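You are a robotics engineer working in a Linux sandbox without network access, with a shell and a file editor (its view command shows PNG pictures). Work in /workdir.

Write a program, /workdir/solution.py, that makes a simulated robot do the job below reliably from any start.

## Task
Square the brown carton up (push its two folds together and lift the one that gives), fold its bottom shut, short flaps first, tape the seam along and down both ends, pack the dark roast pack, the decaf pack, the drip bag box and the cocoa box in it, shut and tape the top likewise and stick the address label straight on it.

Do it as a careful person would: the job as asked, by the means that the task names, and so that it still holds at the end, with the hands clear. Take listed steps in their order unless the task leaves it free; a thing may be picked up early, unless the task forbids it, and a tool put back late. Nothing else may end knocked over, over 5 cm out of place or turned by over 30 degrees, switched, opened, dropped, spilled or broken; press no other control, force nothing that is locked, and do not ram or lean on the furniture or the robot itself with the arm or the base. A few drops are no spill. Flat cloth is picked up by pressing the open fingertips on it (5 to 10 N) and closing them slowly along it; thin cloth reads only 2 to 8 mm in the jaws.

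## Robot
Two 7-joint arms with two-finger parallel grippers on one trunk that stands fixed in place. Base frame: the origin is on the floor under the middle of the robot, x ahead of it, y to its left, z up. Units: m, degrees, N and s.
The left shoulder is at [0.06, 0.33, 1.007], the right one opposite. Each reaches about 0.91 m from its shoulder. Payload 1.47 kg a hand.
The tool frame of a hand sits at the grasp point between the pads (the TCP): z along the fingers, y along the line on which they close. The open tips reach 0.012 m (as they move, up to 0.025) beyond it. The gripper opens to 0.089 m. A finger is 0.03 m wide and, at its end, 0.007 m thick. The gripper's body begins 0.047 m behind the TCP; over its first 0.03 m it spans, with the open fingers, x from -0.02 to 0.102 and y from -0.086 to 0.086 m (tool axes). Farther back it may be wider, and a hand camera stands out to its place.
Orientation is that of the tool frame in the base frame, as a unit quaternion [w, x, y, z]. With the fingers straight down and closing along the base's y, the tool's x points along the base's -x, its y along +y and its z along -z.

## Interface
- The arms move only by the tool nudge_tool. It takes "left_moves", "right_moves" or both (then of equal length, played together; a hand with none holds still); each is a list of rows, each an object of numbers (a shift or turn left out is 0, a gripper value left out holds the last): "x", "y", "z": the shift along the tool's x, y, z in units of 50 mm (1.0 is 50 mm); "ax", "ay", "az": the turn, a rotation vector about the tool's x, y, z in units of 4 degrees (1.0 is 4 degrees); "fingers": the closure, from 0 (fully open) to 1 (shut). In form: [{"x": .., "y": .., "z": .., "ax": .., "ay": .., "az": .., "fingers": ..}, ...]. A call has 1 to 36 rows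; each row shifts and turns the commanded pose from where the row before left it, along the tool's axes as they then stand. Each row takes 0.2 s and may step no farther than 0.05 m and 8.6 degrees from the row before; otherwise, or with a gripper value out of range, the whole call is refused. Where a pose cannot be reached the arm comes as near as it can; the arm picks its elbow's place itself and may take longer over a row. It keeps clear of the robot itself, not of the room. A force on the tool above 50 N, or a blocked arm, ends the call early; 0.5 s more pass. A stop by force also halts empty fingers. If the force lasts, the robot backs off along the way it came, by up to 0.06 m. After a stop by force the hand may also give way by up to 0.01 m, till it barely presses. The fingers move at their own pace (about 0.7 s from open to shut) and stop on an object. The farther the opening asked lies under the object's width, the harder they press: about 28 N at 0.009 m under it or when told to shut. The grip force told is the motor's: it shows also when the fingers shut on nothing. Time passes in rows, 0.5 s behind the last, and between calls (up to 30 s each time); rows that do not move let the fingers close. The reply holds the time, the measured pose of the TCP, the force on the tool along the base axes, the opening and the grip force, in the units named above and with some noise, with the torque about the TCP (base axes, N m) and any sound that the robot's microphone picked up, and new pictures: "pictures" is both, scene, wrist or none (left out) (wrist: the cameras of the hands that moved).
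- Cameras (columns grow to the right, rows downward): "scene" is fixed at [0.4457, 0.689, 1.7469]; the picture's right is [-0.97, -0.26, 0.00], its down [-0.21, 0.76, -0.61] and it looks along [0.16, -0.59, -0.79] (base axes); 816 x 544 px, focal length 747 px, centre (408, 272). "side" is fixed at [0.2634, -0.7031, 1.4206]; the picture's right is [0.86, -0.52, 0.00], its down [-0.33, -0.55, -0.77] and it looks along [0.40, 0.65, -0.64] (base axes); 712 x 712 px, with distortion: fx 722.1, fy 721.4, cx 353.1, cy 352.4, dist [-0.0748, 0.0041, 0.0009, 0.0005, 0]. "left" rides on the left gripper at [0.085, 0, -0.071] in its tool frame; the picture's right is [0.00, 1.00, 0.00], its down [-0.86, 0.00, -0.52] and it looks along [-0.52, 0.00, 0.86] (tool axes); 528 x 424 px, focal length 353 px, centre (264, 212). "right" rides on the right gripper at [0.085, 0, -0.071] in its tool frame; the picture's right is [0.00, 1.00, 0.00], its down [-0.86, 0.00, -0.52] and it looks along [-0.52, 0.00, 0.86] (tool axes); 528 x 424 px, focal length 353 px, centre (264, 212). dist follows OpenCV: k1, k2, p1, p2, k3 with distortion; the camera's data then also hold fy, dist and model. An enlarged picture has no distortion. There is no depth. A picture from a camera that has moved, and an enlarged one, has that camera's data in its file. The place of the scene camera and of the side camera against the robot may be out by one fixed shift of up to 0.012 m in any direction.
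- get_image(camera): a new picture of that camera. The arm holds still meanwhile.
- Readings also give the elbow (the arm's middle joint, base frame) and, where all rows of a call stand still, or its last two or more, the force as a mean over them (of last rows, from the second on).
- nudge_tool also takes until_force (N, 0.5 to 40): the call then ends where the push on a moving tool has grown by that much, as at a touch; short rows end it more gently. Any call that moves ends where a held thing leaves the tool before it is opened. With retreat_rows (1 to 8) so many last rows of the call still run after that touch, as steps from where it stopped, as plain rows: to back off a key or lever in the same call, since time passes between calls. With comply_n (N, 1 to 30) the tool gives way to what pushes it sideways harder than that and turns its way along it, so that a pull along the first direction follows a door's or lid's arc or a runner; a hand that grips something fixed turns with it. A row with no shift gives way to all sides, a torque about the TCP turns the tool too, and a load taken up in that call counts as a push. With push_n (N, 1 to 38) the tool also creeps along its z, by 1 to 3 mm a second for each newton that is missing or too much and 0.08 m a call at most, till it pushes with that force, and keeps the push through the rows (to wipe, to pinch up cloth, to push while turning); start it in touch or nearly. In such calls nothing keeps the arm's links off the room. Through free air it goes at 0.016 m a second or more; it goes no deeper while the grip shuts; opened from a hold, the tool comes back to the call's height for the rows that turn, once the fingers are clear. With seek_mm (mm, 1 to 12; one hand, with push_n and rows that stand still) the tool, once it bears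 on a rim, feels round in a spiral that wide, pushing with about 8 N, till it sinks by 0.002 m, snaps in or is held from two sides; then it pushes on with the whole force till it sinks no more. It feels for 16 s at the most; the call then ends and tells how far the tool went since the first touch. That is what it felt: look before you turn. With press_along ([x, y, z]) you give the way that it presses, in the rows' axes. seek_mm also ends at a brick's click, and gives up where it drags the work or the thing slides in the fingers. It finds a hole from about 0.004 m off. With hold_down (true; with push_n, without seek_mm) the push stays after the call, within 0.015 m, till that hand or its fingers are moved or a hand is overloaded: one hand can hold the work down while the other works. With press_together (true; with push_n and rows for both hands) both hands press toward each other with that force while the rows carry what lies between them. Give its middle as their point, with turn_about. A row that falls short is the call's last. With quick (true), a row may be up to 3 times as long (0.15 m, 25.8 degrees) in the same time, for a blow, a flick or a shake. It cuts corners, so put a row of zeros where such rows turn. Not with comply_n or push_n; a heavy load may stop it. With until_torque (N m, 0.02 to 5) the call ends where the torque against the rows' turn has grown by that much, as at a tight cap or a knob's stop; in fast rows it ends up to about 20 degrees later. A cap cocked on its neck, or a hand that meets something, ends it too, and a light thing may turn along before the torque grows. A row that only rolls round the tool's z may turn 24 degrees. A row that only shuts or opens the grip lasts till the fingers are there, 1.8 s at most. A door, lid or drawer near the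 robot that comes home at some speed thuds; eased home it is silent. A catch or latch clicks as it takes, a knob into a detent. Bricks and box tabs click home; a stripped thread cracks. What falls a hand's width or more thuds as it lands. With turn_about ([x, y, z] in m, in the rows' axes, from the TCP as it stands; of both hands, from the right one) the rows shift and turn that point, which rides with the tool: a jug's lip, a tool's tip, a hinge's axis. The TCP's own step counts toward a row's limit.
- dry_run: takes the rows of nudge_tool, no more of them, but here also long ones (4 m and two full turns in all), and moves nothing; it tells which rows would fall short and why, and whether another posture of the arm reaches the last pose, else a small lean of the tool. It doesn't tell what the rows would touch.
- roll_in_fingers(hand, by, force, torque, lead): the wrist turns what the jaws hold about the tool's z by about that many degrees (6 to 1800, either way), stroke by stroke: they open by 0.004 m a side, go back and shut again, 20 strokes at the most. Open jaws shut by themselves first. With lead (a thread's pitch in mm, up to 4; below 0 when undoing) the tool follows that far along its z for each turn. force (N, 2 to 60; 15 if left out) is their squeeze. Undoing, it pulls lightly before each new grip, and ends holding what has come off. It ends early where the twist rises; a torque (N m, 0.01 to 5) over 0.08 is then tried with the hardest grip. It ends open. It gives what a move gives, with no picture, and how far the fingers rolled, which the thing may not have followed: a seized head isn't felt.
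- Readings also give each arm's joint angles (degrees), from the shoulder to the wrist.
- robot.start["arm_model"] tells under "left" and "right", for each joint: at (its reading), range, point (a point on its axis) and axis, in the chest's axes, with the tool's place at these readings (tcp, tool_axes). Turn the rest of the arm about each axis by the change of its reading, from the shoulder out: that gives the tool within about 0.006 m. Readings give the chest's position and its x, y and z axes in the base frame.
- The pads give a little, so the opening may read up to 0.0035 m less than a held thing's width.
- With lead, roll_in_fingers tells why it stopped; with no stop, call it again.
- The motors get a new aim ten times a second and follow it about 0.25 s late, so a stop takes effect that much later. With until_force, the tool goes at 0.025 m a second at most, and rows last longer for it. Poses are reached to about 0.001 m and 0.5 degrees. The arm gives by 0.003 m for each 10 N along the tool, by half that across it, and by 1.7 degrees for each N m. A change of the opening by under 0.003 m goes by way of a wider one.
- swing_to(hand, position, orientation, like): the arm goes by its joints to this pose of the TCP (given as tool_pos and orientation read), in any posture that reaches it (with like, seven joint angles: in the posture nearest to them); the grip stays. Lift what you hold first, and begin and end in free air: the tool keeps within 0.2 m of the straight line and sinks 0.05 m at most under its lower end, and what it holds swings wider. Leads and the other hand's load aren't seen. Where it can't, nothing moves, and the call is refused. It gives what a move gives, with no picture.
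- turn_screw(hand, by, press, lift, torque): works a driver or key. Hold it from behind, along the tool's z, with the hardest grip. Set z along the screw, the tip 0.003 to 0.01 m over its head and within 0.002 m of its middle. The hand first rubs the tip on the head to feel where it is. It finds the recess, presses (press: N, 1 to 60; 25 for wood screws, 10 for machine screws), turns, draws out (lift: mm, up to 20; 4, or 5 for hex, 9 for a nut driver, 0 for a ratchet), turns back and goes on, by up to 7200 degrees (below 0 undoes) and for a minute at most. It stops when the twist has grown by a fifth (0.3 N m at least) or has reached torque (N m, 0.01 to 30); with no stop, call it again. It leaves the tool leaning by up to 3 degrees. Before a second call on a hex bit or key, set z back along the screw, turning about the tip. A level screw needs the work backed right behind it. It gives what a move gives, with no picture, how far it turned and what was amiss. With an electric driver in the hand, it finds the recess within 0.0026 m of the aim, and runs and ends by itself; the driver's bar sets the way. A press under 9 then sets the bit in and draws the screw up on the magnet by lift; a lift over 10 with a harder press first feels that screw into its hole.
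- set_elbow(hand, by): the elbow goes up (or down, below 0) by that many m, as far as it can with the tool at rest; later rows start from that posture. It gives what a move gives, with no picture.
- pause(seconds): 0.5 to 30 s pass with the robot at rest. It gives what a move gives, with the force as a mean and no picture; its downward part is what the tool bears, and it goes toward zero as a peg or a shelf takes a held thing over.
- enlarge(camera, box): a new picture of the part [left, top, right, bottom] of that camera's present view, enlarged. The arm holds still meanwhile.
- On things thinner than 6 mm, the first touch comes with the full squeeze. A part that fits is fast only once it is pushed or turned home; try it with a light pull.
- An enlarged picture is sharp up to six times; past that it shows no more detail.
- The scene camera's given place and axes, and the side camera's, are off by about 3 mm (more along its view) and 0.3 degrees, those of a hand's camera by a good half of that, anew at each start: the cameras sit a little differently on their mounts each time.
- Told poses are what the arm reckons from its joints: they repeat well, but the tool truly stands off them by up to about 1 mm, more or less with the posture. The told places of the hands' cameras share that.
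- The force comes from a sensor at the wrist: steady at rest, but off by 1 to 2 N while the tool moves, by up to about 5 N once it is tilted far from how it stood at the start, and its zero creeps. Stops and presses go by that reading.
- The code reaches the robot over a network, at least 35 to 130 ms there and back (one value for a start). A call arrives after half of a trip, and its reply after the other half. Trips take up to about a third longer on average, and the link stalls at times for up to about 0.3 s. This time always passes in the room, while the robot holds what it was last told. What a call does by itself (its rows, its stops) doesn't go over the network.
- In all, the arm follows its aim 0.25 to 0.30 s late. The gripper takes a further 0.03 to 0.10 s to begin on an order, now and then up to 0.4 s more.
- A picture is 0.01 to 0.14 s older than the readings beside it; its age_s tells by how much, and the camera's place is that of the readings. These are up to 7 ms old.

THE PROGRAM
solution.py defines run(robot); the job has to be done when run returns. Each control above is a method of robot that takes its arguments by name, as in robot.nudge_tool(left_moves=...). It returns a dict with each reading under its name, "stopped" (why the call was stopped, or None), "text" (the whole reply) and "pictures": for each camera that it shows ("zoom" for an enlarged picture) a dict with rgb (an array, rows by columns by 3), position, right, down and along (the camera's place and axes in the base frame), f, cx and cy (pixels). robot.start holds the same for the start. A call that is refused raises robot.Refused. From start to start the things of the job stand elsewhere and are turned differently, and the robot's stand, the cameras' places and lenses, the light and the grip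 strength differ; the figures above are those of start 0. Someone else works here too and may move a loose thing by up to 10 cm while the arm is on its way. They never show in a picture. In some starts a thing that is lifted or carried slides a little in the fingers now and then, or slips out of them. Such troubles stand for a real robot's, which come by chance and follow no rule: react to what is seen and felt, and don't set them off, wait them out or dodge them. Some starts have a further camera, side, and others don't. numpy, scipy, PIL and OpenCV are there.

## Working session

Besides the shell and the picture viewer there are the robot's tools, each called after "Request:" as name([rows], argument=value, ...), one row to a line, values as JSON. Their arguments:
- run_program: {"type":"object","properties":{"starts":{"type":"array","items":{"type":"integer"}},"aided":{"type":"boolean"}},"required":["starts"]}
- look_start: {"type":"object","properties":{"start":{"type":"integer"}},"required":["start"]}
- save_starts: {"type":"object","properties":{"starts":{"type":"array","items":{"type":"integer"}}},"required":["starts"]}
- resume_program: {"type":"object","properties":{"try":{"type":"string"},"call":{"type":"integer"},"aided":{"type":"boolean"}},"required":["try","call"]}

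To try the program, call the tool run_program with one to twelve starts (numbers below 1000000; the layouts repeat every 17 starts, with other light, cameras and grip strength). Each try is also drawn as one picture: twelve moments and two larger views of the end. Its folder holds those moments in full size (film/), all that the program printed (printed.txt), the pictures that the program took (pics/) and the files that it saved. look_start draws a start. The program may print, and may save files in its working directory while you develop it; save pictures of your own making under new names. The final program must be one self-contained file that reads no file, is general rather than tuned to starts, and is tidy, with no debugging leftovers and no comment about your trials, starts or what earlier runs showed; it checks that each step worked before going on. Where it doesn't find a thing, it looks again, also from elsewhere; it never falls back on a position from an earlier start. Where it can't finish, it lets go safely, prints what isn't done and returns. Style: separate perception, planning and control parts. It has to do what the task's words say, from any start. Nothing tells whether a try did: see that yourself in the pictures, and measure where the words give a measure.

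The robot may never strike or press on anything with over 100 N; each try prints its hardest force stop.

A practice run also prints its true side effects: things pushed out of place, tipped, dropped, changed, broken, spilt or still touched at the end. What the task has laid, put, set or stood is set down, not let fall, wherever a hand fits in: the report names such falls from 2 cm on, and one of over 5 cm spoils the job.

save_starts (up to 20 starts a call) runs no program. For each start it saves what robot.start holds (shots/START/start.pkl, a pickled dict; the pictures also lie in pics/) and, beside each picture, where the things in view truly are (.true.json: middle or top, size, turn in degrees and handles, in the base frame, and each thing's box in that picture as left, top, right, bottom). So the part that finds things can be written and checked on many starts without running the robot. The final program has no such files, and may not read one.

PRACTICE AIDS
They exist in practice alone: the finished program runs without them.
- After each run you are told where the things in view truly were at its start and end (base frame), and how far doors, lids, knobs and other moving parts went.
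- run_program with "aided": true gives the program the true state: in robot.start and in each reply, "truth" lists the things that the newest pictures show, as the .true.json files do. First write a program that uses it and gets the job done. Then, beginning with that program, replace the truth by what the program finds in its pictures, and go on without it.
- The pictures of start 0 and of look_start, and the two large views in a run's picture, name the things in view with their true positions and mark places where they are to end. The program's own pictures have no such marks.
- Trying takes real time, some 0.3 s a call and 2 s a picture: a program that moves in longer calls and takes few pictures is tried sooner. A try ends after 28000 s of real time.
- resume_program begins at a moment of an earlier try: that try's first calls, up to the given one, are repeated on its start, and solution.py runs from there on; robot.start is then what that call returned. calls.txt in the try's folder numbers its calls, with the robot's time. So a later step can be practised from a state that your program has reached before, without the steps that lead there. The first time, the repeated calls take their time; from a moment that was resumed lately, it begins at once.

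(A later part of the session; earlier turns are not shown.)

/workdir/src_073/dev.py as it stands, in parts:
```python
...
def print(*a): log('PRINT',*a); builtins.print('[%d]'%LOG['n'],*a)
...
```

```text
start 123: the program ran to its end; ended at 868 s after 455 calls; force stops 0; side effects: none; picture: runs/073_start123/film.png
truly, at the start (base frame, m): brown carton middle [0.694, 0.093, 0.742], turned -105.0 degrees; dark roast pack middle [0.621, 0.399, 0.762], turned -149.0 degrees; brown carton inside top [0.646, 0.106, 0.838], turned -105.0 degrees; decaf pack middle [0.562, -0.261, 0.762], turned 10.0 degrees; drip bag box middle [0.694, 0.271, 0.76], turned -3.0 degrees; cocoa box middle [0.763, -0.271, 0.761], turned -11.0 degrees; address label middle [0.758, 0.414, 0.815], turned -120.0 degrees; brown carton back bottom flap middle [0.546, -0.064, 0.752], turned to 0.0 degrees (shut 90.0, open 0.0); brown carton right bottom flap middle [0.545, -0.08, 0.745], turned to -0.0 degrees (shut 90.0, open 0.0); brown carton back wall middle [0.646, -0.091, 0.752], turned to 178.0 degrees (shut 90.0, open 0.0); brown carton left bottom flap middle [0.601, 0.133, 0.749], turned to 0.0 degrees (shut 90.0, open 0.0); brown carton front bottom flap middle [0.594, 0.119, 0.742], turned to 0.0 degrees (shut 90.0, open 0.0); brown carton back top flap middle [0.746, -0.117, 0.752], turned to 0.0 degrees (shut 90.0, open 0.0); brown carton left wall middle [0.698, 0.108, 0.749], turned to 2.0 degrees (shut 90.0, open 0.0)
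truly, at the end (base frame, m): brown carton middle [0.674, 0.039, 0.797], turned -41.0 degrees; dark roast pack middle [0.569, 0.0, 0.769], turned 139.0 degrees; brown carton inside top [0.61, -0.034, 0.748], turned -41.0 degrees; decaf pack middle [0.652, -0.071, 0.769], turned 139.0 degrees; drip bag box middle [0.574, -0.003, 0.811], turned -41.0 degrees; cocoa box middle [0.643, -0.062, 0.812], turned 139.0 degrees; address label middle [0.64, 0.0, 0.855], turned -131.0 degrees; brown carton back top flap middle [0.58, -0.072, 0.853], turned to 89.9 degrees (shut 90.0, open 0.0); brown carton back wall middle [0.548, -0.108, 0.797], turned to 90.8 degrees (shut 90.0, open 0.0); brown carton left top flap middle [0.564, 0.008, 0.849], turned to 89.8 degrees (shut 90.0, open 0.0); brown carton left wall middle [0.527, 0.039, 0.797], turned to 89.2 degrees (shut 90.0, open 0.0); brown carton right wall middle [0.695, -0.108, 0.797], turned to 89.2 degrees (shut 90.0, open 0.0); brown carton front top flap middle [0.642, 0.003, 0.853], turned to 90.1 degrees (shut 90.0, open 0.0); brown carton back bottom flap middle [0.58, -0.072, 0.742], turned to 90.0 degrees (shut 90.0, open 0.0)
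truly, parts that move: brown carton back bottom flap turns from 90 (shut) to 0 (open) degrees: 0 at the start, 0 to 90.3 on the way, 90 at the end; brown carton right bottom flap turns from 90 (shut) to 0 (open) degrees: -0 at the start, -0 to 97.5 on the way, 89.8 at the end; brown carton back wall turns from 90 (shut) to 0 (open) degrees: 178 at the start, 45 to 178 on the way, 90.8 at the end; brown carton left bottom flap turns from 90 (shut) to 0 (open) degrees: 0 at the start, -0.1 to 97.7 on the way, 89.8 at the end; brown carton front bottom flap turns from 90 (shut) to 0 (open) degrees: 0 at the start, 0 to 90.2 on the way, 90 at the end; brown carton back top flap turns from 90 (shut) to 0 (open) degrees: 0 at the start, -0.5 to 90.2 on the way, 89.9 at the end; brown carton left wall turns from 90 (shut) to 0 (open) degrees: 2 at the start, 2 to 135 on the way, 89.2 at the end; brown carton right wall turns from 90 (shut) to 0 (open) degrees: 2 at the start, 2 to 97.6 on the way, 89.2 at the end
The carton is packed, taped and labelled.

start 124: the program ran to its end; ended at 863 s after 444 calls; force stops 0; side effects: none; picture: runs/073_start124/film.png
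truly, at the start (base frame, m): brown carton middle [0.641, -0.076, 0.742], turned -97.0 degrees; dark roast pack middle [0.542, 0.22, 0.762], turned -98.0 degrees; brown carton inside top [0.592, -0.071, 0.838], turned -97.0 degrees; decaf pack middle [0.588, -0.423, 0.762], turned -7.0 degrees; drip bag box middle [0.798, 0.073, 0.76], turned 0.0 degrees; cocoa box middle [0.696, -0.443, 0.761], turned -1.0 degrees; address label middle [0.68, 0.266, 0.815], turned -86.0 degrees; brown carton back bottom flap middle [0.516, -0.253, 0.752], turned to 0.0 degrees (shut 90.0, open 0.0); brown carton right bottom flap middle [0.518, -0.269, 0.745], turned to -0.0 degrees (shut 90.0, open 0.0); brown carton left bottom flap middle [0.543, -0.05, 0.749], turned to 0.0 degrees (shut 90.0, open 0.0); brown carton front bottom flap middle [0.538, -0.065, 0.742], turned to 0.0 degrees (shut 90.0, open 0.0); brown carton back wall middle [0.619, -0.265, 0.752], turned to 178.0 degrees (shut 90.0, open 0.0); brown carton right wall middle [0.617, -0.28, 0.745], turned to 2.0 degrees (shut 90.0, open 0.0); brown carton left wall middle [0.643, -0.061, 0.749], turned to 2.0 degrees (shut 90.0, open 0.0); label feeder middle [0.708, 0.267, 0.777], turned -86.0 degrees; brown carton back top flap middle [0.722, -0.277, 0.752], turned to 0.0 degrees (shut 90.0, open 0.0)
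truly, at the end (base frame, m): brown carton middle [0.675, 0.03, 0.797], turned -42.0 degrees; dark roast pack middle [0.565, -0.004, 0.769], turned -42.0 degrees; brown carton inside top [0.61, -0.042, 0.748], turned -42.0 degrees; decaf pack middle [0.654, -0.082, 0.769], turned 138.0 degrees; drip bag box middle [0.571, -0.009, 0.811], turned -42.0 degrees; cocoa box middle [0.643, -0.071, 0.812], turned 138.0 degrees; address label middle [0.635, -0.006, 0.855], turned -132.0 degrees; brown carton back top flap middle [0.578, -0.079, 0.853], turned to 90.0 degrees (shut 90.0, open 0.0); brown carton back wall middle [0.546, -0.115, 0.797], turned to 90.5 degrees (shut 90.0, open 0.0); brown carton right top flap middle [0.657, -0.086, 0.849], turned to 89.8 degrees (shut 90.0, open 0.0); brown carton left top flap middle [0.563, 0.001, 0.849], turned to 89.8 degrees (shut 90.0, open 0.0); brown carton left wall middle [0.527, 0.033, 0.797], turned to 89.5 degrees (shut 90.0, open 0.0); label feeder middle [0.708, 0.267, 0.777], turned -86.0 degrees; brown carton right wall middle [0.693, -0.118, 0.797], turned to 89.5 degrees (shut 90.0, open 0.0); brown carton front top flap middle [0.642, -0.006, 0.853], turned to 90.0 degrees (shut 90.0, open 0.0); brown carton back bottom flap middle [0.578, -0.079, 0.742], turned to 90.0 degrees (shut 90.0, open 0.0)
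truly, parts that move: brown carton back bottom flap turns from 90 (shut) to 0 (open) degrees: 0 at the start, 0 to 90.3 on the way, 90 at the end; brown carton right bottom flap turns from 90 (shut) to 0 (open) degrees: -0 at the start, -0 to 97.4 on the way, 89.8 at the end; brown carton left bottom flap turns from 90 (shut) to 0 (open) degrees: 0 at the start, -0.2 to 97.1 on the way, 89.8 at the end; brown carton front bottom flap turns from 90 (shut) to 0 (open) degrees: 0 at the start, 0 to 90.2 on the way, 90 at the end; brown carton back wall turns from 90 (shut) to 0 (open) degrees: 178 at the start, 45 to 178 on the way, 90.5 at the end; brown carton right wall turns from 90 (shut) to 0 (open) degrees: 2 at the start, 2 to 135 on the way, 89.5 at the end; brown carton left wall turns from 90 (shut) to 0 (open) degrees: 2 at the start, 2 to 135 on the way, 89.5 at the end; brown carton back top flap turns from 90 (shut) to 0 (open) degrees: 0 at the start, -0.2 to 90.3 on the way, 90 at the end
The carton is packed, taped and labelled.

start 125: the program ran to its end; ended at 946 s after 479 calls; force stops 0; side effects: none; picture: runs/073_start125/film.png
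truly, at the start (base frame, m): brown carton middle [0.68, -0.065, 0.742], turned -90.0 degrees; dark roast pack middle [0.547, 0.092, 0.762], turned 17.0 degrees; brown carton inside top [0.63, -0.065, 0.838], turned -90.0 degrees; decaf pack middle [0.585, -0.432, 0.762], turned -2.0 degrees; drip bag box middle [0.715, 0.112, 0.76], turned -3.0 degrees; cocoa box middle [0.71, -0.432, 0.761], turned 2.0 degrees; address label middle [0.678, 0.235, 0.815], turned -90.0 degrees; brown carton back bottom flap middle [0.576, -0.255, 0.752], turned to 0.0 degrees (shut 90.0, open 0.0); brown carton right bottom flap middle [0.58, -0.27, 0.745], turned to -0.0 degrees (shut 90.0, open 0.0); brown carton front bottom flap middle [0.576, -0.065, 0.742], turned to 0.0 degrees (shut 90.0, open 0.0); brown carton left bottom flap middle [0.58, -0.05, 0.749], turned to 0.0 degrees (shut 90.0, open 0.0); brown carton back wall middle [0.68, -0.255, 0.752], turned to 178.0 degrees (shut 90.0, open 0.0)
truly, at the end (base frame, m): brown carton middle [0.676, 0.0, 0.797], turned -41.0 degrees; dark roast pack middle [0.571, -0.034, 0.769], turned -40.0 degrees; brown carton inside top [0.613, -0.073, 0.748], turned -41.0 degrees; decaf pack middle [0.661, -0.11, 0.769], turned 139.0 degrees; drip bag box middle [0.579, -0.042, 0.811], turned -41.0 degrees; cocoa box middle [0.653, -0.101, 0.812], turned 140.0 degrees; address label middle [0.646, -0.038, 0.855], turned -130.0 degrees; brown carton back top flap middle [0.584, -0.112, 0.853], turned to 89.9 degrees (shut 90.0, open 0.0); brown carton back wall middle [0.552, -0.149, 0.797], turned to 91.3 degrees (shut 90.0, open 0.0); brown carton right top flap middle [0.662, -0.117, 0.849], turned to 89.8 degrees (shut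 90.0, open 0.0); brown carton left top flap middle [0.567, -0.032, 0.849], turned to 89.8 degrees (shut 90.0, open 0.0); brown carton front top flap middle [0.645, -0.036, 0.853], turned to 90.1 degrees (shut 90.0, open 0.0); label feeder middle [0.706, 0.235, 0.777], turned -90.0 degrees; brown carton back bottom flap middle [0.584, -0.112, 0.742], turned to 90.0 degrees (shut 90.0, open 0.0); brown carton left wall middle [0.53, -0.001, 0.797], turned to 88.7 degrees (shut 90.0, open 0.0); brown carton left bottom flap middle [0.567, -0.032, 0.745], turned to 89.8 degrees (shut 90.0, open 0.0)
truly, parts that move: brown carton back bottom flap turns from 90 (shut) to 0 (open) degrees: 0 at the start, 0 to 90.3 on the way, 90 at the end; brown carton right bottom flap turns from 90 (shut) to 0 (open) degrees: -0 at the start, -0 to 97.8 on the way, 89.8 at the end; brown carton front bottom flap turns from 90 (shut) to 0 (open) degrees: 0 at the start, 0 to 90.2 on the way, 90 at the end; brown carton left bottom flap turns from 90 (shut) to 0 (open) degrees: 0 at the start, -0.4 to 98.5 on the way, 89.8 at the end; brown carton back wall turns from 90 (shut) to 0 (open) degrees: 178 at the start, 46.2 to 178 on the way, 91.3 at the end; brown carton left wall turns from 90 (shut) to 0 (open) degrees: 2 at the start, 2 to 133.8 on the way, 88.7 at the end; brown carton left top flap turns from 90 (shut) to 0 (open) degrees: 0 at the start, 0 to 96.7 on the way, 89.8 at the end; brown carton front top flap turns from 90 (shut) to 0 (open) degrees: 0 at the start, 0 to 90.2 on the way, 90.1 at the end
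The carton is packed, taped and labelled.

start 126: the program ran to its end; ended at 905 s after 462 calls; force stops 0; side effects: none; picture: runs/073_start126/film.png
truly, at the start (base frame, m): brown carton middle [0.655, 0.1, 0.742], turned -90.0 degrees; dark roast pack middle [0.588, 0.28, 0.762], turned -95.0 degrees; brown carton inside top [0.605, 0.099, 0.838], turned -90.0 degrees; decaf pack middle [0.587, -0.27, 0.762], turned -26.0 degrees; drip bag box middle [0.876, 0.254, 0.76], turned -134.0 degrees; cocoa box middle [0.754, -0.317, 0.761], turned -1.0 degrees; address label middle [0.636, 0.43, 0.815], turned -94.0 degrees; brown carton back bottom flap middle [0.551, -0.091, 0.752], turned to 0.0 degrees (shut 90.0, open 0.0); brown carton right bottom flap middle [0.555, -0.106, 0.745], turned to -0.0 degrees (shut 90.0, open 0.0); brown carton back wall middle [0.655, -0.09, 0.752], turned to 178.0 degrees (shut 90.0, open 0.0); brown carton right wall middle [0.655, -0.106, 0.745], turned to 2.0 degrees (shut 90.0, open 0.0); brown carton left bottom flap middle [0.555, 0.114, 0.749], turned to 0.0 degrees (shut 90.0, open 0.0); brown carton front bottom flap middle [0.551, 0.099, 0.742], turned to 0.0 degrees (shut 90.0, open 0.0); label feeder middle [0.664, 0.429, 0.777], turned -94.0 degrees; brown carton back top flap middle [0.759, -0.09, 0.752], turned to 0.0 degrees (shut 90.0, open 0.0); brown carton right top flap middle [0.755, -0.105, 0.745], turned to -0.0 degrees (shut 90.0, open 0.0)
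truly, at the end (base frame, m): brown carton middle [0.679, 0.034, 0.797], turned -42.0 degrees; dark roast pack middle [0.574, -0.002, 0.769], turned -41.0 degrees; brown carton inside top [0.615, -0.038, 0.748], turned -42.0 degrees; drip bag box middle [0.582, -0.01, 0.811], turned 138.0 degrees; cocoa box middle [0.653, -0.071, 0.812], turned 138.0 degrees; address label middle [0.643, -0.005, 0.855], turned -131.0 degrees; brown carton back top flap middle [0.586, -0.078, 0.853], turned to 90.0 degrees (shut 90.0, open 0.0); brown carton back wall middle [0.554, -0.114, 0.797], turned to 91.5 degrees (shut 90.0, open 0.0); brown carton right top flap middle [0.664, -0.083, 0.849], turned to 89.8 degrees (shut 90.0, open 0.0); label feeder middle [0.664, 0.429, 0.777], turned -94.0 degrees; brown carton left top flap middle [0.57, 0.004, 0.849], turned to 89.8 degrees (shut 90.0, open 0.0); brown carton left wall middle [0.533, 0.035, 0.797], turned to 88.5 degrees (shut 90.0, open 0.0); brown carton right wall middle [0.7, -0.114, 0.797], turned to 88.5 degrees (shut 90.0, open 0.0); brown carton front top flap middle [0.647, -0.002, 0.853], turned to 90.0 degrees (shut 90.0, open 0.0); brown carton back bottom flap middle [0.586, -0.078, 0.742], turned to 90.0 degrees (shut 90.0, open 0.0); red tape gun middle [0.708, -0.433, 0.769], turned -2.0 degrees
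truly, parts that move: brown carton back bottom flap turns from 90 (shut) to 0 (open) degrees: 0 at the start, 0 to 90.3 on the way, 90 at the end; brown carton right bottom flap turns from 90 (shut) to 0 (open) degrees: -0 at the start, -0 to 96.7 on the way, 89.8 at the end; brown carton back wall turns from 90 (shut) to 0 (open) degrees: 178 at the start, 45.2 to 178 on the way, 91.5 at the end; brown carton right wall turns from 90 (shut) to 0 (open) degrees: 2 at the start, 2 to 134.8 on the way, 88.5 at the end; brown carton left bottom flap turns from 90 (shut) to 0 (open) degrees: 0 at the start, -0.2 to 97.1 on the way, 89.8 at the end; brown carton front bottom flap turns from 90 (shut) to 0 (open) degrees: 0 at the start, 0 to 90.2 on the way, 90 at the end; brown carton back top flap turns from 90 (shut) to 0 (open) degrees: 0 at the start, -0.6 to 90.3 on the way, 90 at the end; brown carton right top flap turns from 90 (shut) to 0 (open) degrees: -0 at the start, -0.5 to 96.7 on the way, 89.8 at the end
While squaring the carton up: the right hand has met nothing.
The carton is packed, taped and labelled.

start 127: the program ran to its end; ended at 853 s after 452 calls; force stops 0; side effects: none; picture: runs/073_start127/film.png
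truly, at the start (base frame, m): brown carton middle [0.658, 0.144, 0.742], turned -84.0 degrees; dark roast pack middle [0.593, 0.354, 0.762], turned -29.0 degrees; brown carton inside top [0.609, 0.139, 0.838], turned -84.0 degrees; decaf pack middle [0.58, -0.205, 0.762], turned 21.0 degrees; drip bag box middle [0.71, 0.32, 0.76], turned 3.0 degrees; cocoa box middle [0.715, -0.256, 0.761], turned 83.0 degrees; address label middle [0.728, 0.471, 0.815], turned -120.0 degrees; brown carton back bottom flap middle [0.575, -0.055, 0.752], turned to 0.0 degrees (shut 90.0, open 0.0); brown carton back wall middle [0.678, -0.045, 0.752], turned to 178.0 degrees (shut 90.0, open 0.0); brown carton front bottom flap middle [0.555, 0.133, 0.742], turned to 0.0 degrees (shut 90.0, open 0.0); brown carton left bottom flap middle [0.557, 0.149, 0.749], turned to 0.0 degrees (shut 90.0, open 0.0); brown carton left wall middle [0.657, 0.159, 0.749], turned to 2.0 degrees (shut 90.0, open 0.0); brown carton back top flap middle [0.781, -0.034, 0.752], turned to 0.0 degrees (shut 90.0, open 0.0)
truly, at the end (base frame, m): brown carton middle [0.682, 0.034, 0.797], turned -42.0 degrees; dark roast pack middle [0.582, -0.002, 0.769], turned -42.0 degrees; brown carton inside top [0.618, -0.038, 0.748], turned -42.0 degrees; decaf pack middle [0.667, -0.077, 0.769], turned 139.0 degrees; drip bag box middle [0.586, -0.007, 0.811], turned -41.0 degrees; cocoa box middle [0.658, -0.069, 0.812], turned 139.0 degrees; address label middle [0.651, -0.006, 0.855], turned -132.0 degrees; brown carton back top flap middle [0.59, -0.079, 0.853], turned to 89.9 degrees (shut 90.0, open 0.0); brown carton back wall middle [0.557, -0.115, 0.797], turned to 91.9 degrees (shut 90.0, open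 0.0); brown carton right top flap middle [0.666, -0.084, 0.849], turned to 89.9 degrees (shut 90.0, open 0.0); brown carton left top flap middle [0.573, 0.003, 0.849], turned to 89.9 degrees (shut 90.0, open 0.0); brown carton left wall middle [0.537, 0.034, 0.797], turned to 88.1 degrees (shut 90.0, open 0.0); brown carton right wall middle [0.703, -0.115, 0.797], turned to 88.1 degrees (shut 90.0, open 0.0); brown carton front top flap middle [0.65, -0.002, 0.853], turned to 90.1 degrees (shut 90.0, open 0.0); brown carton back bottom flap middle [0.59, -0.079, 0.742], turned to 90.0 degrees (shut 90.0, open 0.0)
truly, parts that move: brown carton back bottom flap turns from 90 (shut) to 0 (open) degrees: 0 at the start, -1.5 to 90.3 on the way, 90 at the end; brown carton back wall turns from 90 (shut) to 0 (open) degrees: 178 at the start, 45.9 to 178 on the way, 91.9 at the end; brown carton front bottom flap turns from 90 (shut) to 0 (open) degrees: 0 at the start, 0 to 90.2 on the way, 90 at the end; brown carton left bottom flap turns from 90 (shut) to 0 (open) degrees: 0 at the start, -0.1 to 96.4 on the way, 89.8 at the end; brown carton left wall turns from 90 (shut) to 0 (open) degrees: 2 at the start, 2 to 134.1 on the way, 88.1 at the end; brown carton back top flap turns from 90 (shut) to 0 (open) degrees: 0 at the start, -0.8 to 90.2 on the way, 89.9 at the end; brown carton right bottom flap turns from 90 (shut) to 0 (open) degrees: -0 at the start, -0 to 96.7 on the way, 89.8 at the end; brown carton right wall turns from 90 (shut) to 0 (open) degrees: 2 at the start, 2 to 93.5 on the way, 88.1 at the end
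The carton is packed, taped and labelled.

start 128: the program ran to its end; ended at 876 s after 468 calls; force stops 0; side effects: none; picture: runs/073_start128/film.png
truly, at the start (base frame, m): brown carton middle [0.68, 0.035, 0.742], turned -90.0 degrees; dark roast pack middle [0.563, 0.354, 0.762], turned 164.0 degrees; brown carton inside top [0.63, 0.035, 0.838], turned -90.0 degrees; decaf pack middle [0.585, -0.332, 0.762], turned -2.0 degrees; drip bag box middle [0.644, 0.202, 0.76], turned -113.0 degrees; cocoa box middle [0.727, -0.314, 0.761], turned -87.0 degrees; address label middle [0.678, 0.335, 0.815], turned -90.0 degrees; brown carton back bottom flap middle [0.576, -0.155, 0.752], turned to 0.0 degrees (shut 90.0, open 0.0); brown carton right bottom flap middle [0.58, -0.17, 0.745], turned to -0.0 degrees (shut 90.0, open 0.0); brown carton back wall middle [0.68, -0.155, 0.752], turned to 178.0 degrees (shut 90.0, open 0.0); brown carton right wall middle [0.68, -0.17, 0.745], turned to 2.0 degrees (shut 90.0, open 0.0); brown carton front bottom flap middle [0.576, 0.035, 0.742], turned to 0.0 degrees (shut 90.0, open 0.0); brown carton left bottom flap middle [0.58, 0.05, 0.749], turned to 0.0 degrees (shut 90.0, open 0.0); brown carton left wall middle [0.68, 0.05, 0.749], turned to 2.0 degrees (shut 90.0, open 0.0); brown carton back top flap middle [0.784, -0.155, 0.752], turned to 0.0 degrees (shut 90.0, open 0.0); brown carton right top flap middle [0.78, -0.17, 0.745], turned to -0.0 degrees (shut 90.0, open 0.0)
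truly, at the end (base frame, m): brown carton middle [0.674, 0.039, 0.797], turned -41.0 degrees; dark roast pack middle [0.568, 0.0, 0.769], turned 139.0 degrees; brown carton inside top [0.61, -0.033, 0.748], turned -41.0 degrees; decaf pack middle [0.654, -0.074, 0.769], turned 139.0 degrees; drip bag box middle [0.574, -0.003, 0.811], turned 139.0 degrees; cocoa box middle [0.642, -0.065, 0.812], turned 139.0 degrees; address label middle [0.64, 0.0, 0.855], turned -131.0 degrees; brown carton back top flap middle [0.581, -0.073, 0.853], turned to 90.0 degrees (shut 90.0, open 0.0); brown carton back wall middle [0.549, -0.109, 0.797], turned to 91.5 degrees (shut 90.0, open 0.0); brown carton right top flap middle [0.658, -0.078, 0.849], turned to 89.8 degrees (shut 90.0, open 0.0); brown carton left top flap middle [0.564, 0.008, 0.849], turned to 89.8 degrees (shut 90.0, open 0.0); brown carton left wall middle [0.527, 0.039, 0.797], turned to 88.5 degrees (shut 90.0, open 0.0); label feeder middle [0.706, 0.335, 0.777], turned -90.0 degrees; brown carton right wall middle [0.695, -0.109, 0.797], turned to 88.5 degrees (shut 90.0, open 0.0); brown carton front top flap middle [0.642, 0.003, 0.853], turned to 90.0 degrees (shut 90.0, open 0.0); brown carton back bottom flap middle [0.581, -0.073, 0.742], turned to 90.0 degrees (shut 90.0, open 0.0)
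truly, parts that move: brown carton back bottom flap turns from 90 (shut) to 0 (open) degrees: 0 at the start, 0 to 90.3 on the way, 90 at the end; brown carton right bottom flap turns from 90 (shut) to 0 (open) degrees: -0 at the start, -0 to 96.6 on the way, 89.8 at the end; brown carton back wall turns from 90 (shut) to 0 (open) degrees: 178 at the start, 46 to 178 on the way, 91.5 at the end; brown carton right wall turns from 90 (shut) to 0 (open) degrees: 2 at the start, 2 to 134 on the way, 88.5 at the end; brown carton front bottom flap turns from 90 (shut) to 0 (open) degrees: 0 at the start, 0 to 90.3 on the way, 90 at the end; brown carton left bottom flap turns from 90 (shut) to 0 (open) degrees: 0 at the start, -0.1 to 96.8 on the way, 89.8 at the end; brown carton left wall turns from 90 (shut) to 0 (open) degrees: 2 at the start, 2 to 134 on the way, 88.5 at the end; brown carton back top flap turns from 90 (shut) to 0 (open) degrees: 0 at the start, -0.8 to 90.3 on the way, 90 at the end
While packing the decaf pack: it has slipped out of the fingers.
The carton is packed, taped and labelled.

start 129: the program ran to its end; ended at 927 s after 486 calls; force stops 0; side effects: none; picture: runs/073_start129/film.png
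truly, at the start (base frame, m): brown carton middle [0.669, 0.025, 0.742], turned -88.0 degrees; dark roast pack middle [0.588, 0.24, 0.762], turned 144.0 degrees; brown carton inside top [0.619, 0.023, 0.838], turned -88.0 degrees; decaf pack middle [0.592, -0.316, 0.762], turned -1.0 degrees; drip bag box middle [0.713, 0.191, 0.76], turned -174.0 degrees; cocoa box middle [0.711, -0.321, 0.761], turned -16.0 degrees; address label middle [0.804, 0.328, 0.815], turned -75.0 degrees; brown carton left bottom flap middle [0.568, 0.036, 0.749], turned to 0.0 degrees (shut 90.0, open 0.0); brown carton front bottom flap middle [0.565, 0.021, 0.742], turned to 0.0 degrees (shut 90.0, open 0.0); red tape gun middle [0.71, -0.495, 0.769], turned 6.0 degrees; brown carton left wall middle [0.668, 0.04, 0.749], turned to 2.0 degrees (shut 90.0, open 0.0)
truly, at the end (base frame, m): brown carton middle [0.675, 0.039, 0.797], turned -42.0 degrees; dark roast pack middle [0.57, 0.0, 0.769], turned 138.0 degrees; brown carton inside top [0.611, -0.033, 0.748], turned -42.0 degrees; decaf pack middle [0.655, -0.076, 0.769], turned 138.0 degrees; drip bag box middle [0.576, -0.006, 0.811], turned 138.0 degrees; cocoa box middle [0.645, -0.066, 0.812], turned 139.0 degrees; address label middle [0.642, -0.001, 0.855], turned -131.0 degrees; brown carton back top flap middle [0.583, -0.074, 0.853], turned to 90.0 degrees (shut 90.0, open 0.0); brown carton back wall middle [0.551, -0.11, 0.797], turned to 91.9 degrees (shut 90.0, open 0.0); brown carton right top flap middle [0.66, -0.079, 0.849], turned to 89.8 degrees (shut 90.0, open 0.0); brown carton left top flap middle [0.566, 0.008, 0.849], turned to 89.8 degrees (shut 90.0, open 0.0); brown carton left wall middle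 [0.529, 0.039, 0.797], turned to 88.1 degrees (shut 90.0, open 0.0); brown carton right wall middle [0.696, -0.11, 0.797], turned to 88.1 degrees (shut 90.0, open 0.0); brown carton front top flap middle [0.643, 0.003, 0.853], turned to 90.1 degrees (shut 90.0, open 0.0); brown carton back bottom flap middle [0.583, -0.074, 0.742], turned to 90.0 degrees (shut 90.0, open 0.0)
truly, parts that move: brown carton left bottom flap turns from 90 (shut) to 0 (open) degrees: 0 at the start, -0.1 to 96.4 on the way, 89.8 at the end; brown carton front bottom flap turns from 90 (shut) to 0 (open) degrees: 0 at the start, 0 to 90.2 on the way, 90 at the end; brown carton left wall turns from 90 (shut) to 0 (open) degrees: 2 at the start, 2 to 134.5 on the way, 88.1 at the end; brown carton left top flap turns from 90 (shut) to 0 (open) degrees: 0 at the start, 0 to 96.5 on the way, 89.8 at the end; brown carton front top flap turns from 90 (shut) to 0 (open) degrees: 0 at the start, -0.5 to 90.2 on the way, 90.1 at the end; brown carton back top flap turns from 90 (shut) to 0 (open) degrees: 0 at the start, -0.4 to 90.3 on the way, 90 at the end; brown carton back wall turns from 90 (shut) to 0 (open) degrees: 178 at the start, 45.5 to 178 on the way, 91.9 at the end; brown carton back bottom flap turns from 90 (shut) to 0 (open) degrees: 0 at the start, -1.5 to 90.3 on the way, 90 at the end
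While packing the cocoa box: it has slipped out of the fingers.
The carton is packed, taped and labelled.

start 130: the program ran to its end; ended at 915 s after 481 calls; force stops 0; side effects: none; picture: runs/073_start130/film.png
truly, at the start (base frame, m): brown carton middle [0.669, -0.001, 0.742], turned -90.0 degrees; dark roast pack middle [0.701, 0.166, 0.762], turned -173.0 degrees; brown carton inside top [0.619, -0.002, 0.838], turned -90.0 degrees; decaf pack middle [0.595, -0.346, 0.762], turned 3.0 degrees; drip bag box middle [0.559, 0.186, 0.76], turned 24.0 degrees; cocoa box middle [0.75, -0.384, 0.761], turned 13.0 degrees; address label middle [0.685, 0.292, 0.815], turned -70.0 degrees; brown carton back bottom flap middle [0.566, -0.192, 0.752], turned to 0.0 degrees (shut 90.0, open 0.0); brown carton right bottom flap middle [0.57, -0.207, 0.745], turned to -0.0 degrees (shut 90.0, open 0.0); brown carton back wall middle [0.67, -0.191, 0.752], turned to 178.0 degrees (shut 90.0, open 0.0); brown carton right wall middle [0.67, -0.207, 0.745], turned to 2.0 degrees (shut 90.0, open 0.0); label feeder middle [0.711, 0.301, 0.777], turned -70.0 degrees; brown carton front bottom flap middle [0.565, -0.002, 0.742], turned to 0.0 degrees (shut 90.0, open 0.0); brown carton left bottom flap middle [0.569, 0.013, 0.749], turned to 0.0 degrees (shut 90.0, open 0.0); brown carton back top flap middle [0.774, -0.19, 0.752], turned to 0.0 degrees (shut 90.0, open 0.0); brown carton right top flap middle [0.77, -0.206, 0.745], turned to -0.0 degrees (shut 90.0, open 0.0)
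truly, at the end (base frame, m): brown carton middle [0.676, 0.036, 0.797], turned -41.0 degrees; dark roast pack middle [0.572, 0.0, 0.769], turned 140.0 degrees; brown carton inside top [0.613, -0.037, 0.748], turned -41.0 degrees; decaf pack middle [0.66, -0.076, 0.769], turned 140.0 degrees; drip bag box middle [0.578, -0.007, 0.811], turned -40.0 degrees; cocoa box middle [0.653, -0.069, 0.812], turned 140.0 degrees; address label middle [0.644, -0.004, 0.855], turned -130.0 degrees; brown carton back top flap middle [0.584, -0.077, 0.853], turned to 90.0 degrees (shut 90.0, open 0.0); brown carton back wall middle [0.553, -0.113, 0.797], turned to 91.6 degrees (shut 90.0, open 0.0); brown carton right top flap middle [0.662, -0.081, 0.849], turned to 89.8 degrees (shut 90.0, open 0.0); brown carton left top flap middle [0.567, 0.004, 0.849], turned to 89.8 degrees (shut 90.0, open 0.0); brown carton left wall middle [0.53, 0.035, 0.797], turned to 88.4 degrees (shut 90.0, open 0.0); label feeder middle [0.711, 0.301, 0.777], turned -70.0 degrees; brown carton right wall middle [0.699, -0.112, 0.797], turned to 88.4 degrees (shut 90.0, open 0.0); brown carton front top flap middle [0.644, 0.0, 0.853], turned to 90.1 degrees (shut 90.0, open 0.0); brown carton back bottom flap middle [0.584, -0.077, 0.742], turned to 90.0 degrees (shut 90.0, open 0.0)
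truly, parts that move: brown carton back bottom flap turns from 90 (shut) to 0 (open) degrees: 0 at the start, -1.4 to 90.3 on the way, 90 at the end; brown carton right bottom flap turns from 90 (shut) to 0 (open) degrees: -0 at the start, -0 to 96.1 on the way, 89.8 at the end; brown carton back wall turns from 90 (shut) to 0 (open) degrees: 178 at the start, 47.2 to 178 on the way, 91.6 at the end; brown carton right wall turns from 90 (shut) to 0 (open) degrees: 2 at the start, 2 to 132.8 on the way, 88.4 at the end; brown carton front bottom flap turns from 90 (shut) to 0 (open) degrees: 0 at the start, 0 to 90.2 on the way, 90 at the end; brown carton left bottom flap turns from 90 (shut) to 0 (open) degrees: 0 at the start, -0.1 to 96.4 on the way, 89.8 at the end; brown carton back top flap turns from 90 (shut) to 0 (open) degrees: 0 at the start, -1.1 to 90.3 on the way, 90 at the end; brown carton right top flap turns from 90 (shut) to 0 (open) degrees: -0 at the start, -0 to 95.7 on the way, 89.8 at the end
The carton is packed, taped and labelled.

start 131: the program ran to its end; ended at 875 s after 450 calls; force stops 0; side effects: none; picture: runs/073_start131/film.png
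truly, at the start (base frame, m): brown carton middle [0.64, -0.013, 0.742], turned -83.0 degrees; dark roast pack middle [0.645, 0.269, 0.762], turned -136.0 degrees; brown carton inside top [0.591, -0.019, 0.838], turned -83.0 degrees; decaf pack middle [0.637, -0.363, 0.762], turned 1.0 degrees; drip bag box middle [0.891, 0.17, 0.76], turned 95.0 degrees; cocoa box middle [0.747, -0.352, 0.761], turned 110.0 degrees; address label middle [0.772, 0.304, 0.815], turned -86.0 degrees; brown carton back bottom flap middle [0.56, -0.214, 0.752], turned to 0.0 degrees (shut 90.0, open 0.0); brown carton right bottom flap middle [0.565, -0.229, 0.745], turned to -0.0 degrees (shut 90.0, open 0.0); brown carton back wall middle [0.663, -0.202, 0.752], turned to 178.0 degrees (shut 90.0, open 0.0); brown carton right wall middle [0.665, -0.217, 0.745], turned to 2.0 degrees (shut 90.0, open 0.0); brown carton left bottom flap middle [0.539, -0.01, 0.749], turned to 0.0 degrees (shut 90.0, open 0.0); brown carton front bottom flap middle [0.537, -0.026, 0.742], turned to 0.0 degrees (shut 90.0, open 0.0); brown carton left wall middle [0.638, 0.002, 0.749], turned to 2.0 degrees (shut 90.0, open 0.0); brown carton back top flap middle [0.766, -0.19, 0.752], turned to 0.0 degrees (shut 90.0, open 0.0); brown carton right top flap middle [0.764, -0.205, 0.745], turned to -0.0 degrees (shut 90.0, open 0.0)
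truly, at the end (base frame, m): brown carton middle [0.672, 0.039, 0.797], turned -41.0 degrees; brown carton inside top [0.608, -0.034, 0.748], turned -41.0 degrees; decaf pack middle [0.654, -0.076, 0.769], turned 139.0 degrees; drip bag box middle [0.572, -0.004, 0.811], turned 139.0 degrees; cocoa box middle [0.646, -0.067, 0.812], turned -41.0 degrees; address label middle [0.638, 0.0, 0.855], turned -131.0 degrees; brown carton back top flap middle [0.58, -0.075, 0.853], turned to 89.9 degrees (shut 90.0, open 0.0); brown carton back wall middle [0.549, -0.111, 0.797], turned to 92.0 degrees (shut 90.0, open 0.0); brown carton right top flap middle [0.657, -0.079, 0.849], turned to 89.8 degrees (shut 90.0, open 0.0); brown carton left top flap middle [0.563, 0.007, 0.849], turned to 89.8 degrees (shut 90.0, open 0.0); brown carton left wall middle [0.526, 0.038, 0.797], turned to 88.0 degrees (shut 90.0, open 0.0); brown carton right wall middle [0.694, -0.11, 0.797], turned to 88.0 degrees (shut 90.0, open 0.0); brown carton front top flap middle [0.64, 0.003, 0.853], turned to 90.1 degrees (shut 90.0, open 0.0); brown carton back bottom flap middle [0.58, -0.075, 0.742], turned to 90.0 degrees (shut 90.0, open 0.0)
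truly, parts that move: brown carton back bottom flap turns from 90 (shut) to 0 (open) degrees: 0 at the start, -1.5 to 90.3 on the way, 90 at the end; brown carton right bottom flap turns from 90 (shut) to 0 (open) degrees: -0 at the start, -0 to 96.8 on the way, 89.8 at the end; brown carton back wall turns from 90 (shut) to 0 (open) degrees: 178 at the start, 46.1 to 178 on the way, 92 at the end; brown carton right wall turns from 90 (shut) to 0 (open) degrees: 2 at the start, 2 to 133.9 on the way, 88 at the end; brown carton left bottom flap turns from 90 (shut) to 0 (open) degrees: 0 at the start, -0.4 to 96.8 on the way, 89.8 at the end; brown carton front bottom flap turns from 90 (shut) to 0 (open) degrees: 0 at the start, -0.1 to 90.2 on the way, 90 at the end; brown carton left wall turns from 90 (shut) to 0 (open) degrees: 2 at the start, 2 to 133.8 on the way, 88 at the end; brown carton back top flap turns from 90 (shut) to 0 (open) degrees: 0 at the start, -1.2 to 90.3 on the way, 89.9 at the end
The carton is packed, taped and labelled.
```

```bash
cd /workdir; ls; ls runs | tail -15; cmp solution.py src_073/solution_clean.py && echo same; wc solution.py; ls runs/073_start120; ls runs/073_start120/film
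```

```text
dev
pics
runs
shots
solution.py
src
src_063
src_064
src_065
src_066
src_069
src_073
start0
v
072_start38
072_start40
072_start42
073_start120
073_start121
073_start122
073_start123
073_start124
073_start125
073_start126
073_start127
073_start128
073_start129
073_start130
073_start131
same
 2141 11422 98126 solution.py
calls.txt
film
film.png
pics
printed.txt
solution.py
00_0s.png
01_28s.png
02_81s.png
03_112s.png
04_143s.png
05_204s.png
06_262s.png
07_373s.png
08_461s.png
09_568s.png
10_783s.png
11_858s.png
```

View /workdir/runs/073_start120/film.png

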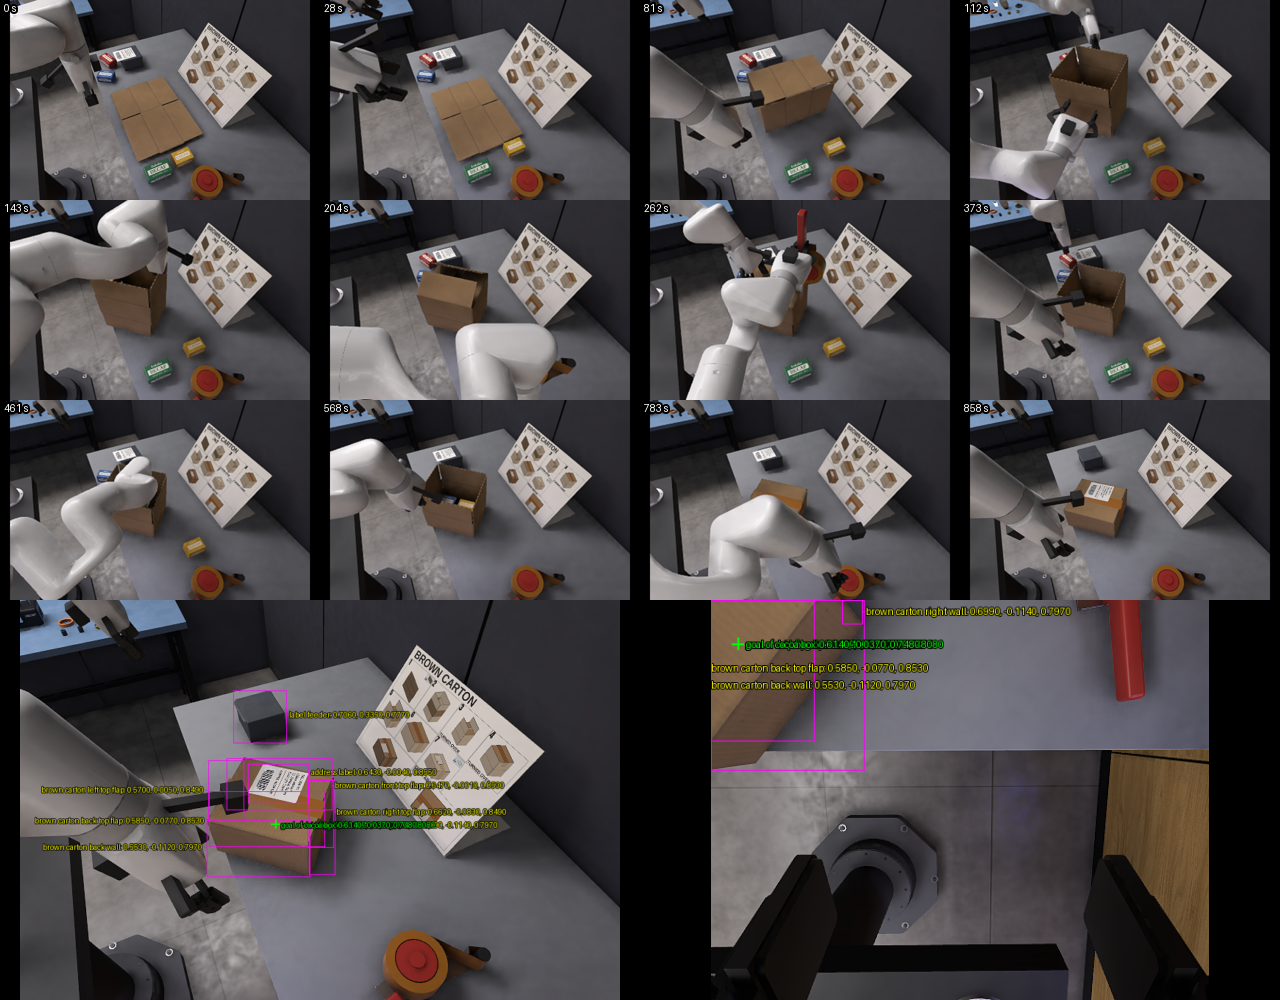

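```bash
cd /workdir; for s in 120 121 122 123 124 125 126 127 128 129 130 131; do echo "== $s"; cat runs/073_start$s/printed.txt | tail -8; ls runs/073_start$s/pics | grep png | tail -4 | tr '\n' ' '; echo; done
```

```text
== 120
The carton is packed, taped and labelled.
460_right.png 463_left.png 496_left.png 497_right.png 
== 121
While taping its top: it has slipped out of the fingers.
The carton is packed, taped and labelled.
517_right.png 520_left.png 554_left.png 555_right.png 
== 122
The carton is packed, taped and labelled.
480_right.png 483_left.png 516_left.png 517_right.png 
== 123
The carton is packed, taped and labelled.
467_right.png 470_left.png 504_left.png 505_right.png 
== 124
The carton is packed, taped and labelled.
455_right.png 458_left.png 491_left.png 492_right.png 
== 125
The carton is packed, taped and labelled.
494_right.png 497_left.png 530_left.png 531_right.png 
== 126
While squaring the carton up: the right hand has met nothing.
The carton is packed, taped and labelled.
473_right.png 476_left.png 509_left.png 510_right.png 
== 127
The carton is packed, taped and labelled.
463_right.png 467_left.png 500_left.png 501_right.png 
== 128
While packing the decaf pack: it has slipped out of the fingers.
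The carton is packed, taped and labelled.
479_right.png 482_left.png 516_left.png 517_right.png 
== 129
While packing the cocoa box: it has slipped out of the fingers.
The carton is packed, taped and labelled.
499_right.png 503_left.png 535_left.png 536_right.png 
== 130
The carton is packed, taped and labelled.
494_right.png 497_left.png 530_left.png 531_right.png 
== 131
The carton is packed, taped and labelled.
460_right.png 464_left.png 497_left.png 498_right.png 
```

```bash
cd /workdir; python3 - <<'E'
import glob, cv2, numpy as np
rows=[]
for s in range(120,132):
    ps=sorted(glob.glob(f'runs/073_start{s}/pics/*.png'))
    print(s,[p.split('/')[-1] for p in ps[-12:]])
ims=[]
for s in range(120,132):
    ps=sorted(glob.glob(f'runs/073_start{s}/pics/*.png'))
    im=cv2.imread(ps[-1]); im=cv2.resize(im,(440,353))
    cv2.putText(im,str(s),(5,25),0,0.8,(0,255,255),2); ims.append(im)
cv2.imwrite('v/end073.png',np.vstack([np.hstack(ims[i:i+4]) for i in (0,4,8)]))
E
```

```text
120 ['377_right.png', '380_right.png', '383_right.png', '396_left.png', '451_left.png', '452_right.png', '455_left.png', '456_right.png', '460_right.png', '463_left.png', '496_left.png', '497_right.png']
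121 ['420_right.png', '438_right.png', '441_right.png', '454_left.png', '509_left.png', '510_right.png', '513_left.png', '514_right.png', '517_right.png', '520_left.png', '554_left.png', '555_right.png']
122 ['397_right.png', '400_right.png', '403_right.png', '416_left.png', '472_left.png', '473_right.png', '476_left.png', '477_right.png', '480_right.png', '483_left.png', '516_left.png', '517_right.png']
123 ['385_right.png', '388_right.png', '391_right.png', '404_left.png', '459_left.png', '460_right.png', '463_left.png', '464_right.png', '467_right.png', '470_left.png', '504_left.png', '505_right.png']
124 ['372_right.png', '375_right.png', '378_right.png', '391_left.png', '447_left.png', '448_right.png', '451_left.png', '452_right.png', '455_right.png', '458_left.png', '491_left.png', '492_right.png']
125 ['411_right.png', '414_right.png', '417_right.png', '430_left.png', '486_left.png', '487_right.png', '490_left.png', '491_right.png', '494_right.png', '497_left.png', '530_left.png', '531_right.png']
126 ['391_right.png', '394_right.png', '397_right.png', '410_left.png', '464_left.png', '465_right.png', '469_left.png', '470_right.png', '473_right.png', '476_left.png', '509_left.png', '510_right.png']
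127 ['378_right.png', '382_right.png', '385_right.png', '398_left.png', '455_left.png', '456_right.png', '459_left.png', '460_right.png', '463_right.png', '467_left.png', '500_left.png', '501_right.png']
128 ['395_right.png', '399_right.png', '402_right.png', '416_left.png', '471_left.png', '472_right.png', '475_left.png', '476_right.png', '479_right.png', '482_left.png', '516_left.png', '517_right.png']
129 ['418_right.png', '421_right.png', '424_right.png', '439_left.png', '491_left.png', '492_right.png', '495_left.png', '496_right.png', '499_right.png', '503_left.png', '535_left.png', '536_right.png']
130 ['411_right.png', '414_right.png', '417_right.png', '430_left.png', '485_left.png', '486_right.png', '489_left.png', '490_right.png', '494_right.png', '497_left.png', '530_left.png', '531_right.png']
131 ['375_right.png', '379_right.png', '382_right.png', '397_left.png', '452_left.png', '453_right.png', '456_left.png', '457_right.png', '460_right.png', '464_left.png', '497_left.png', '498_right.png']
```

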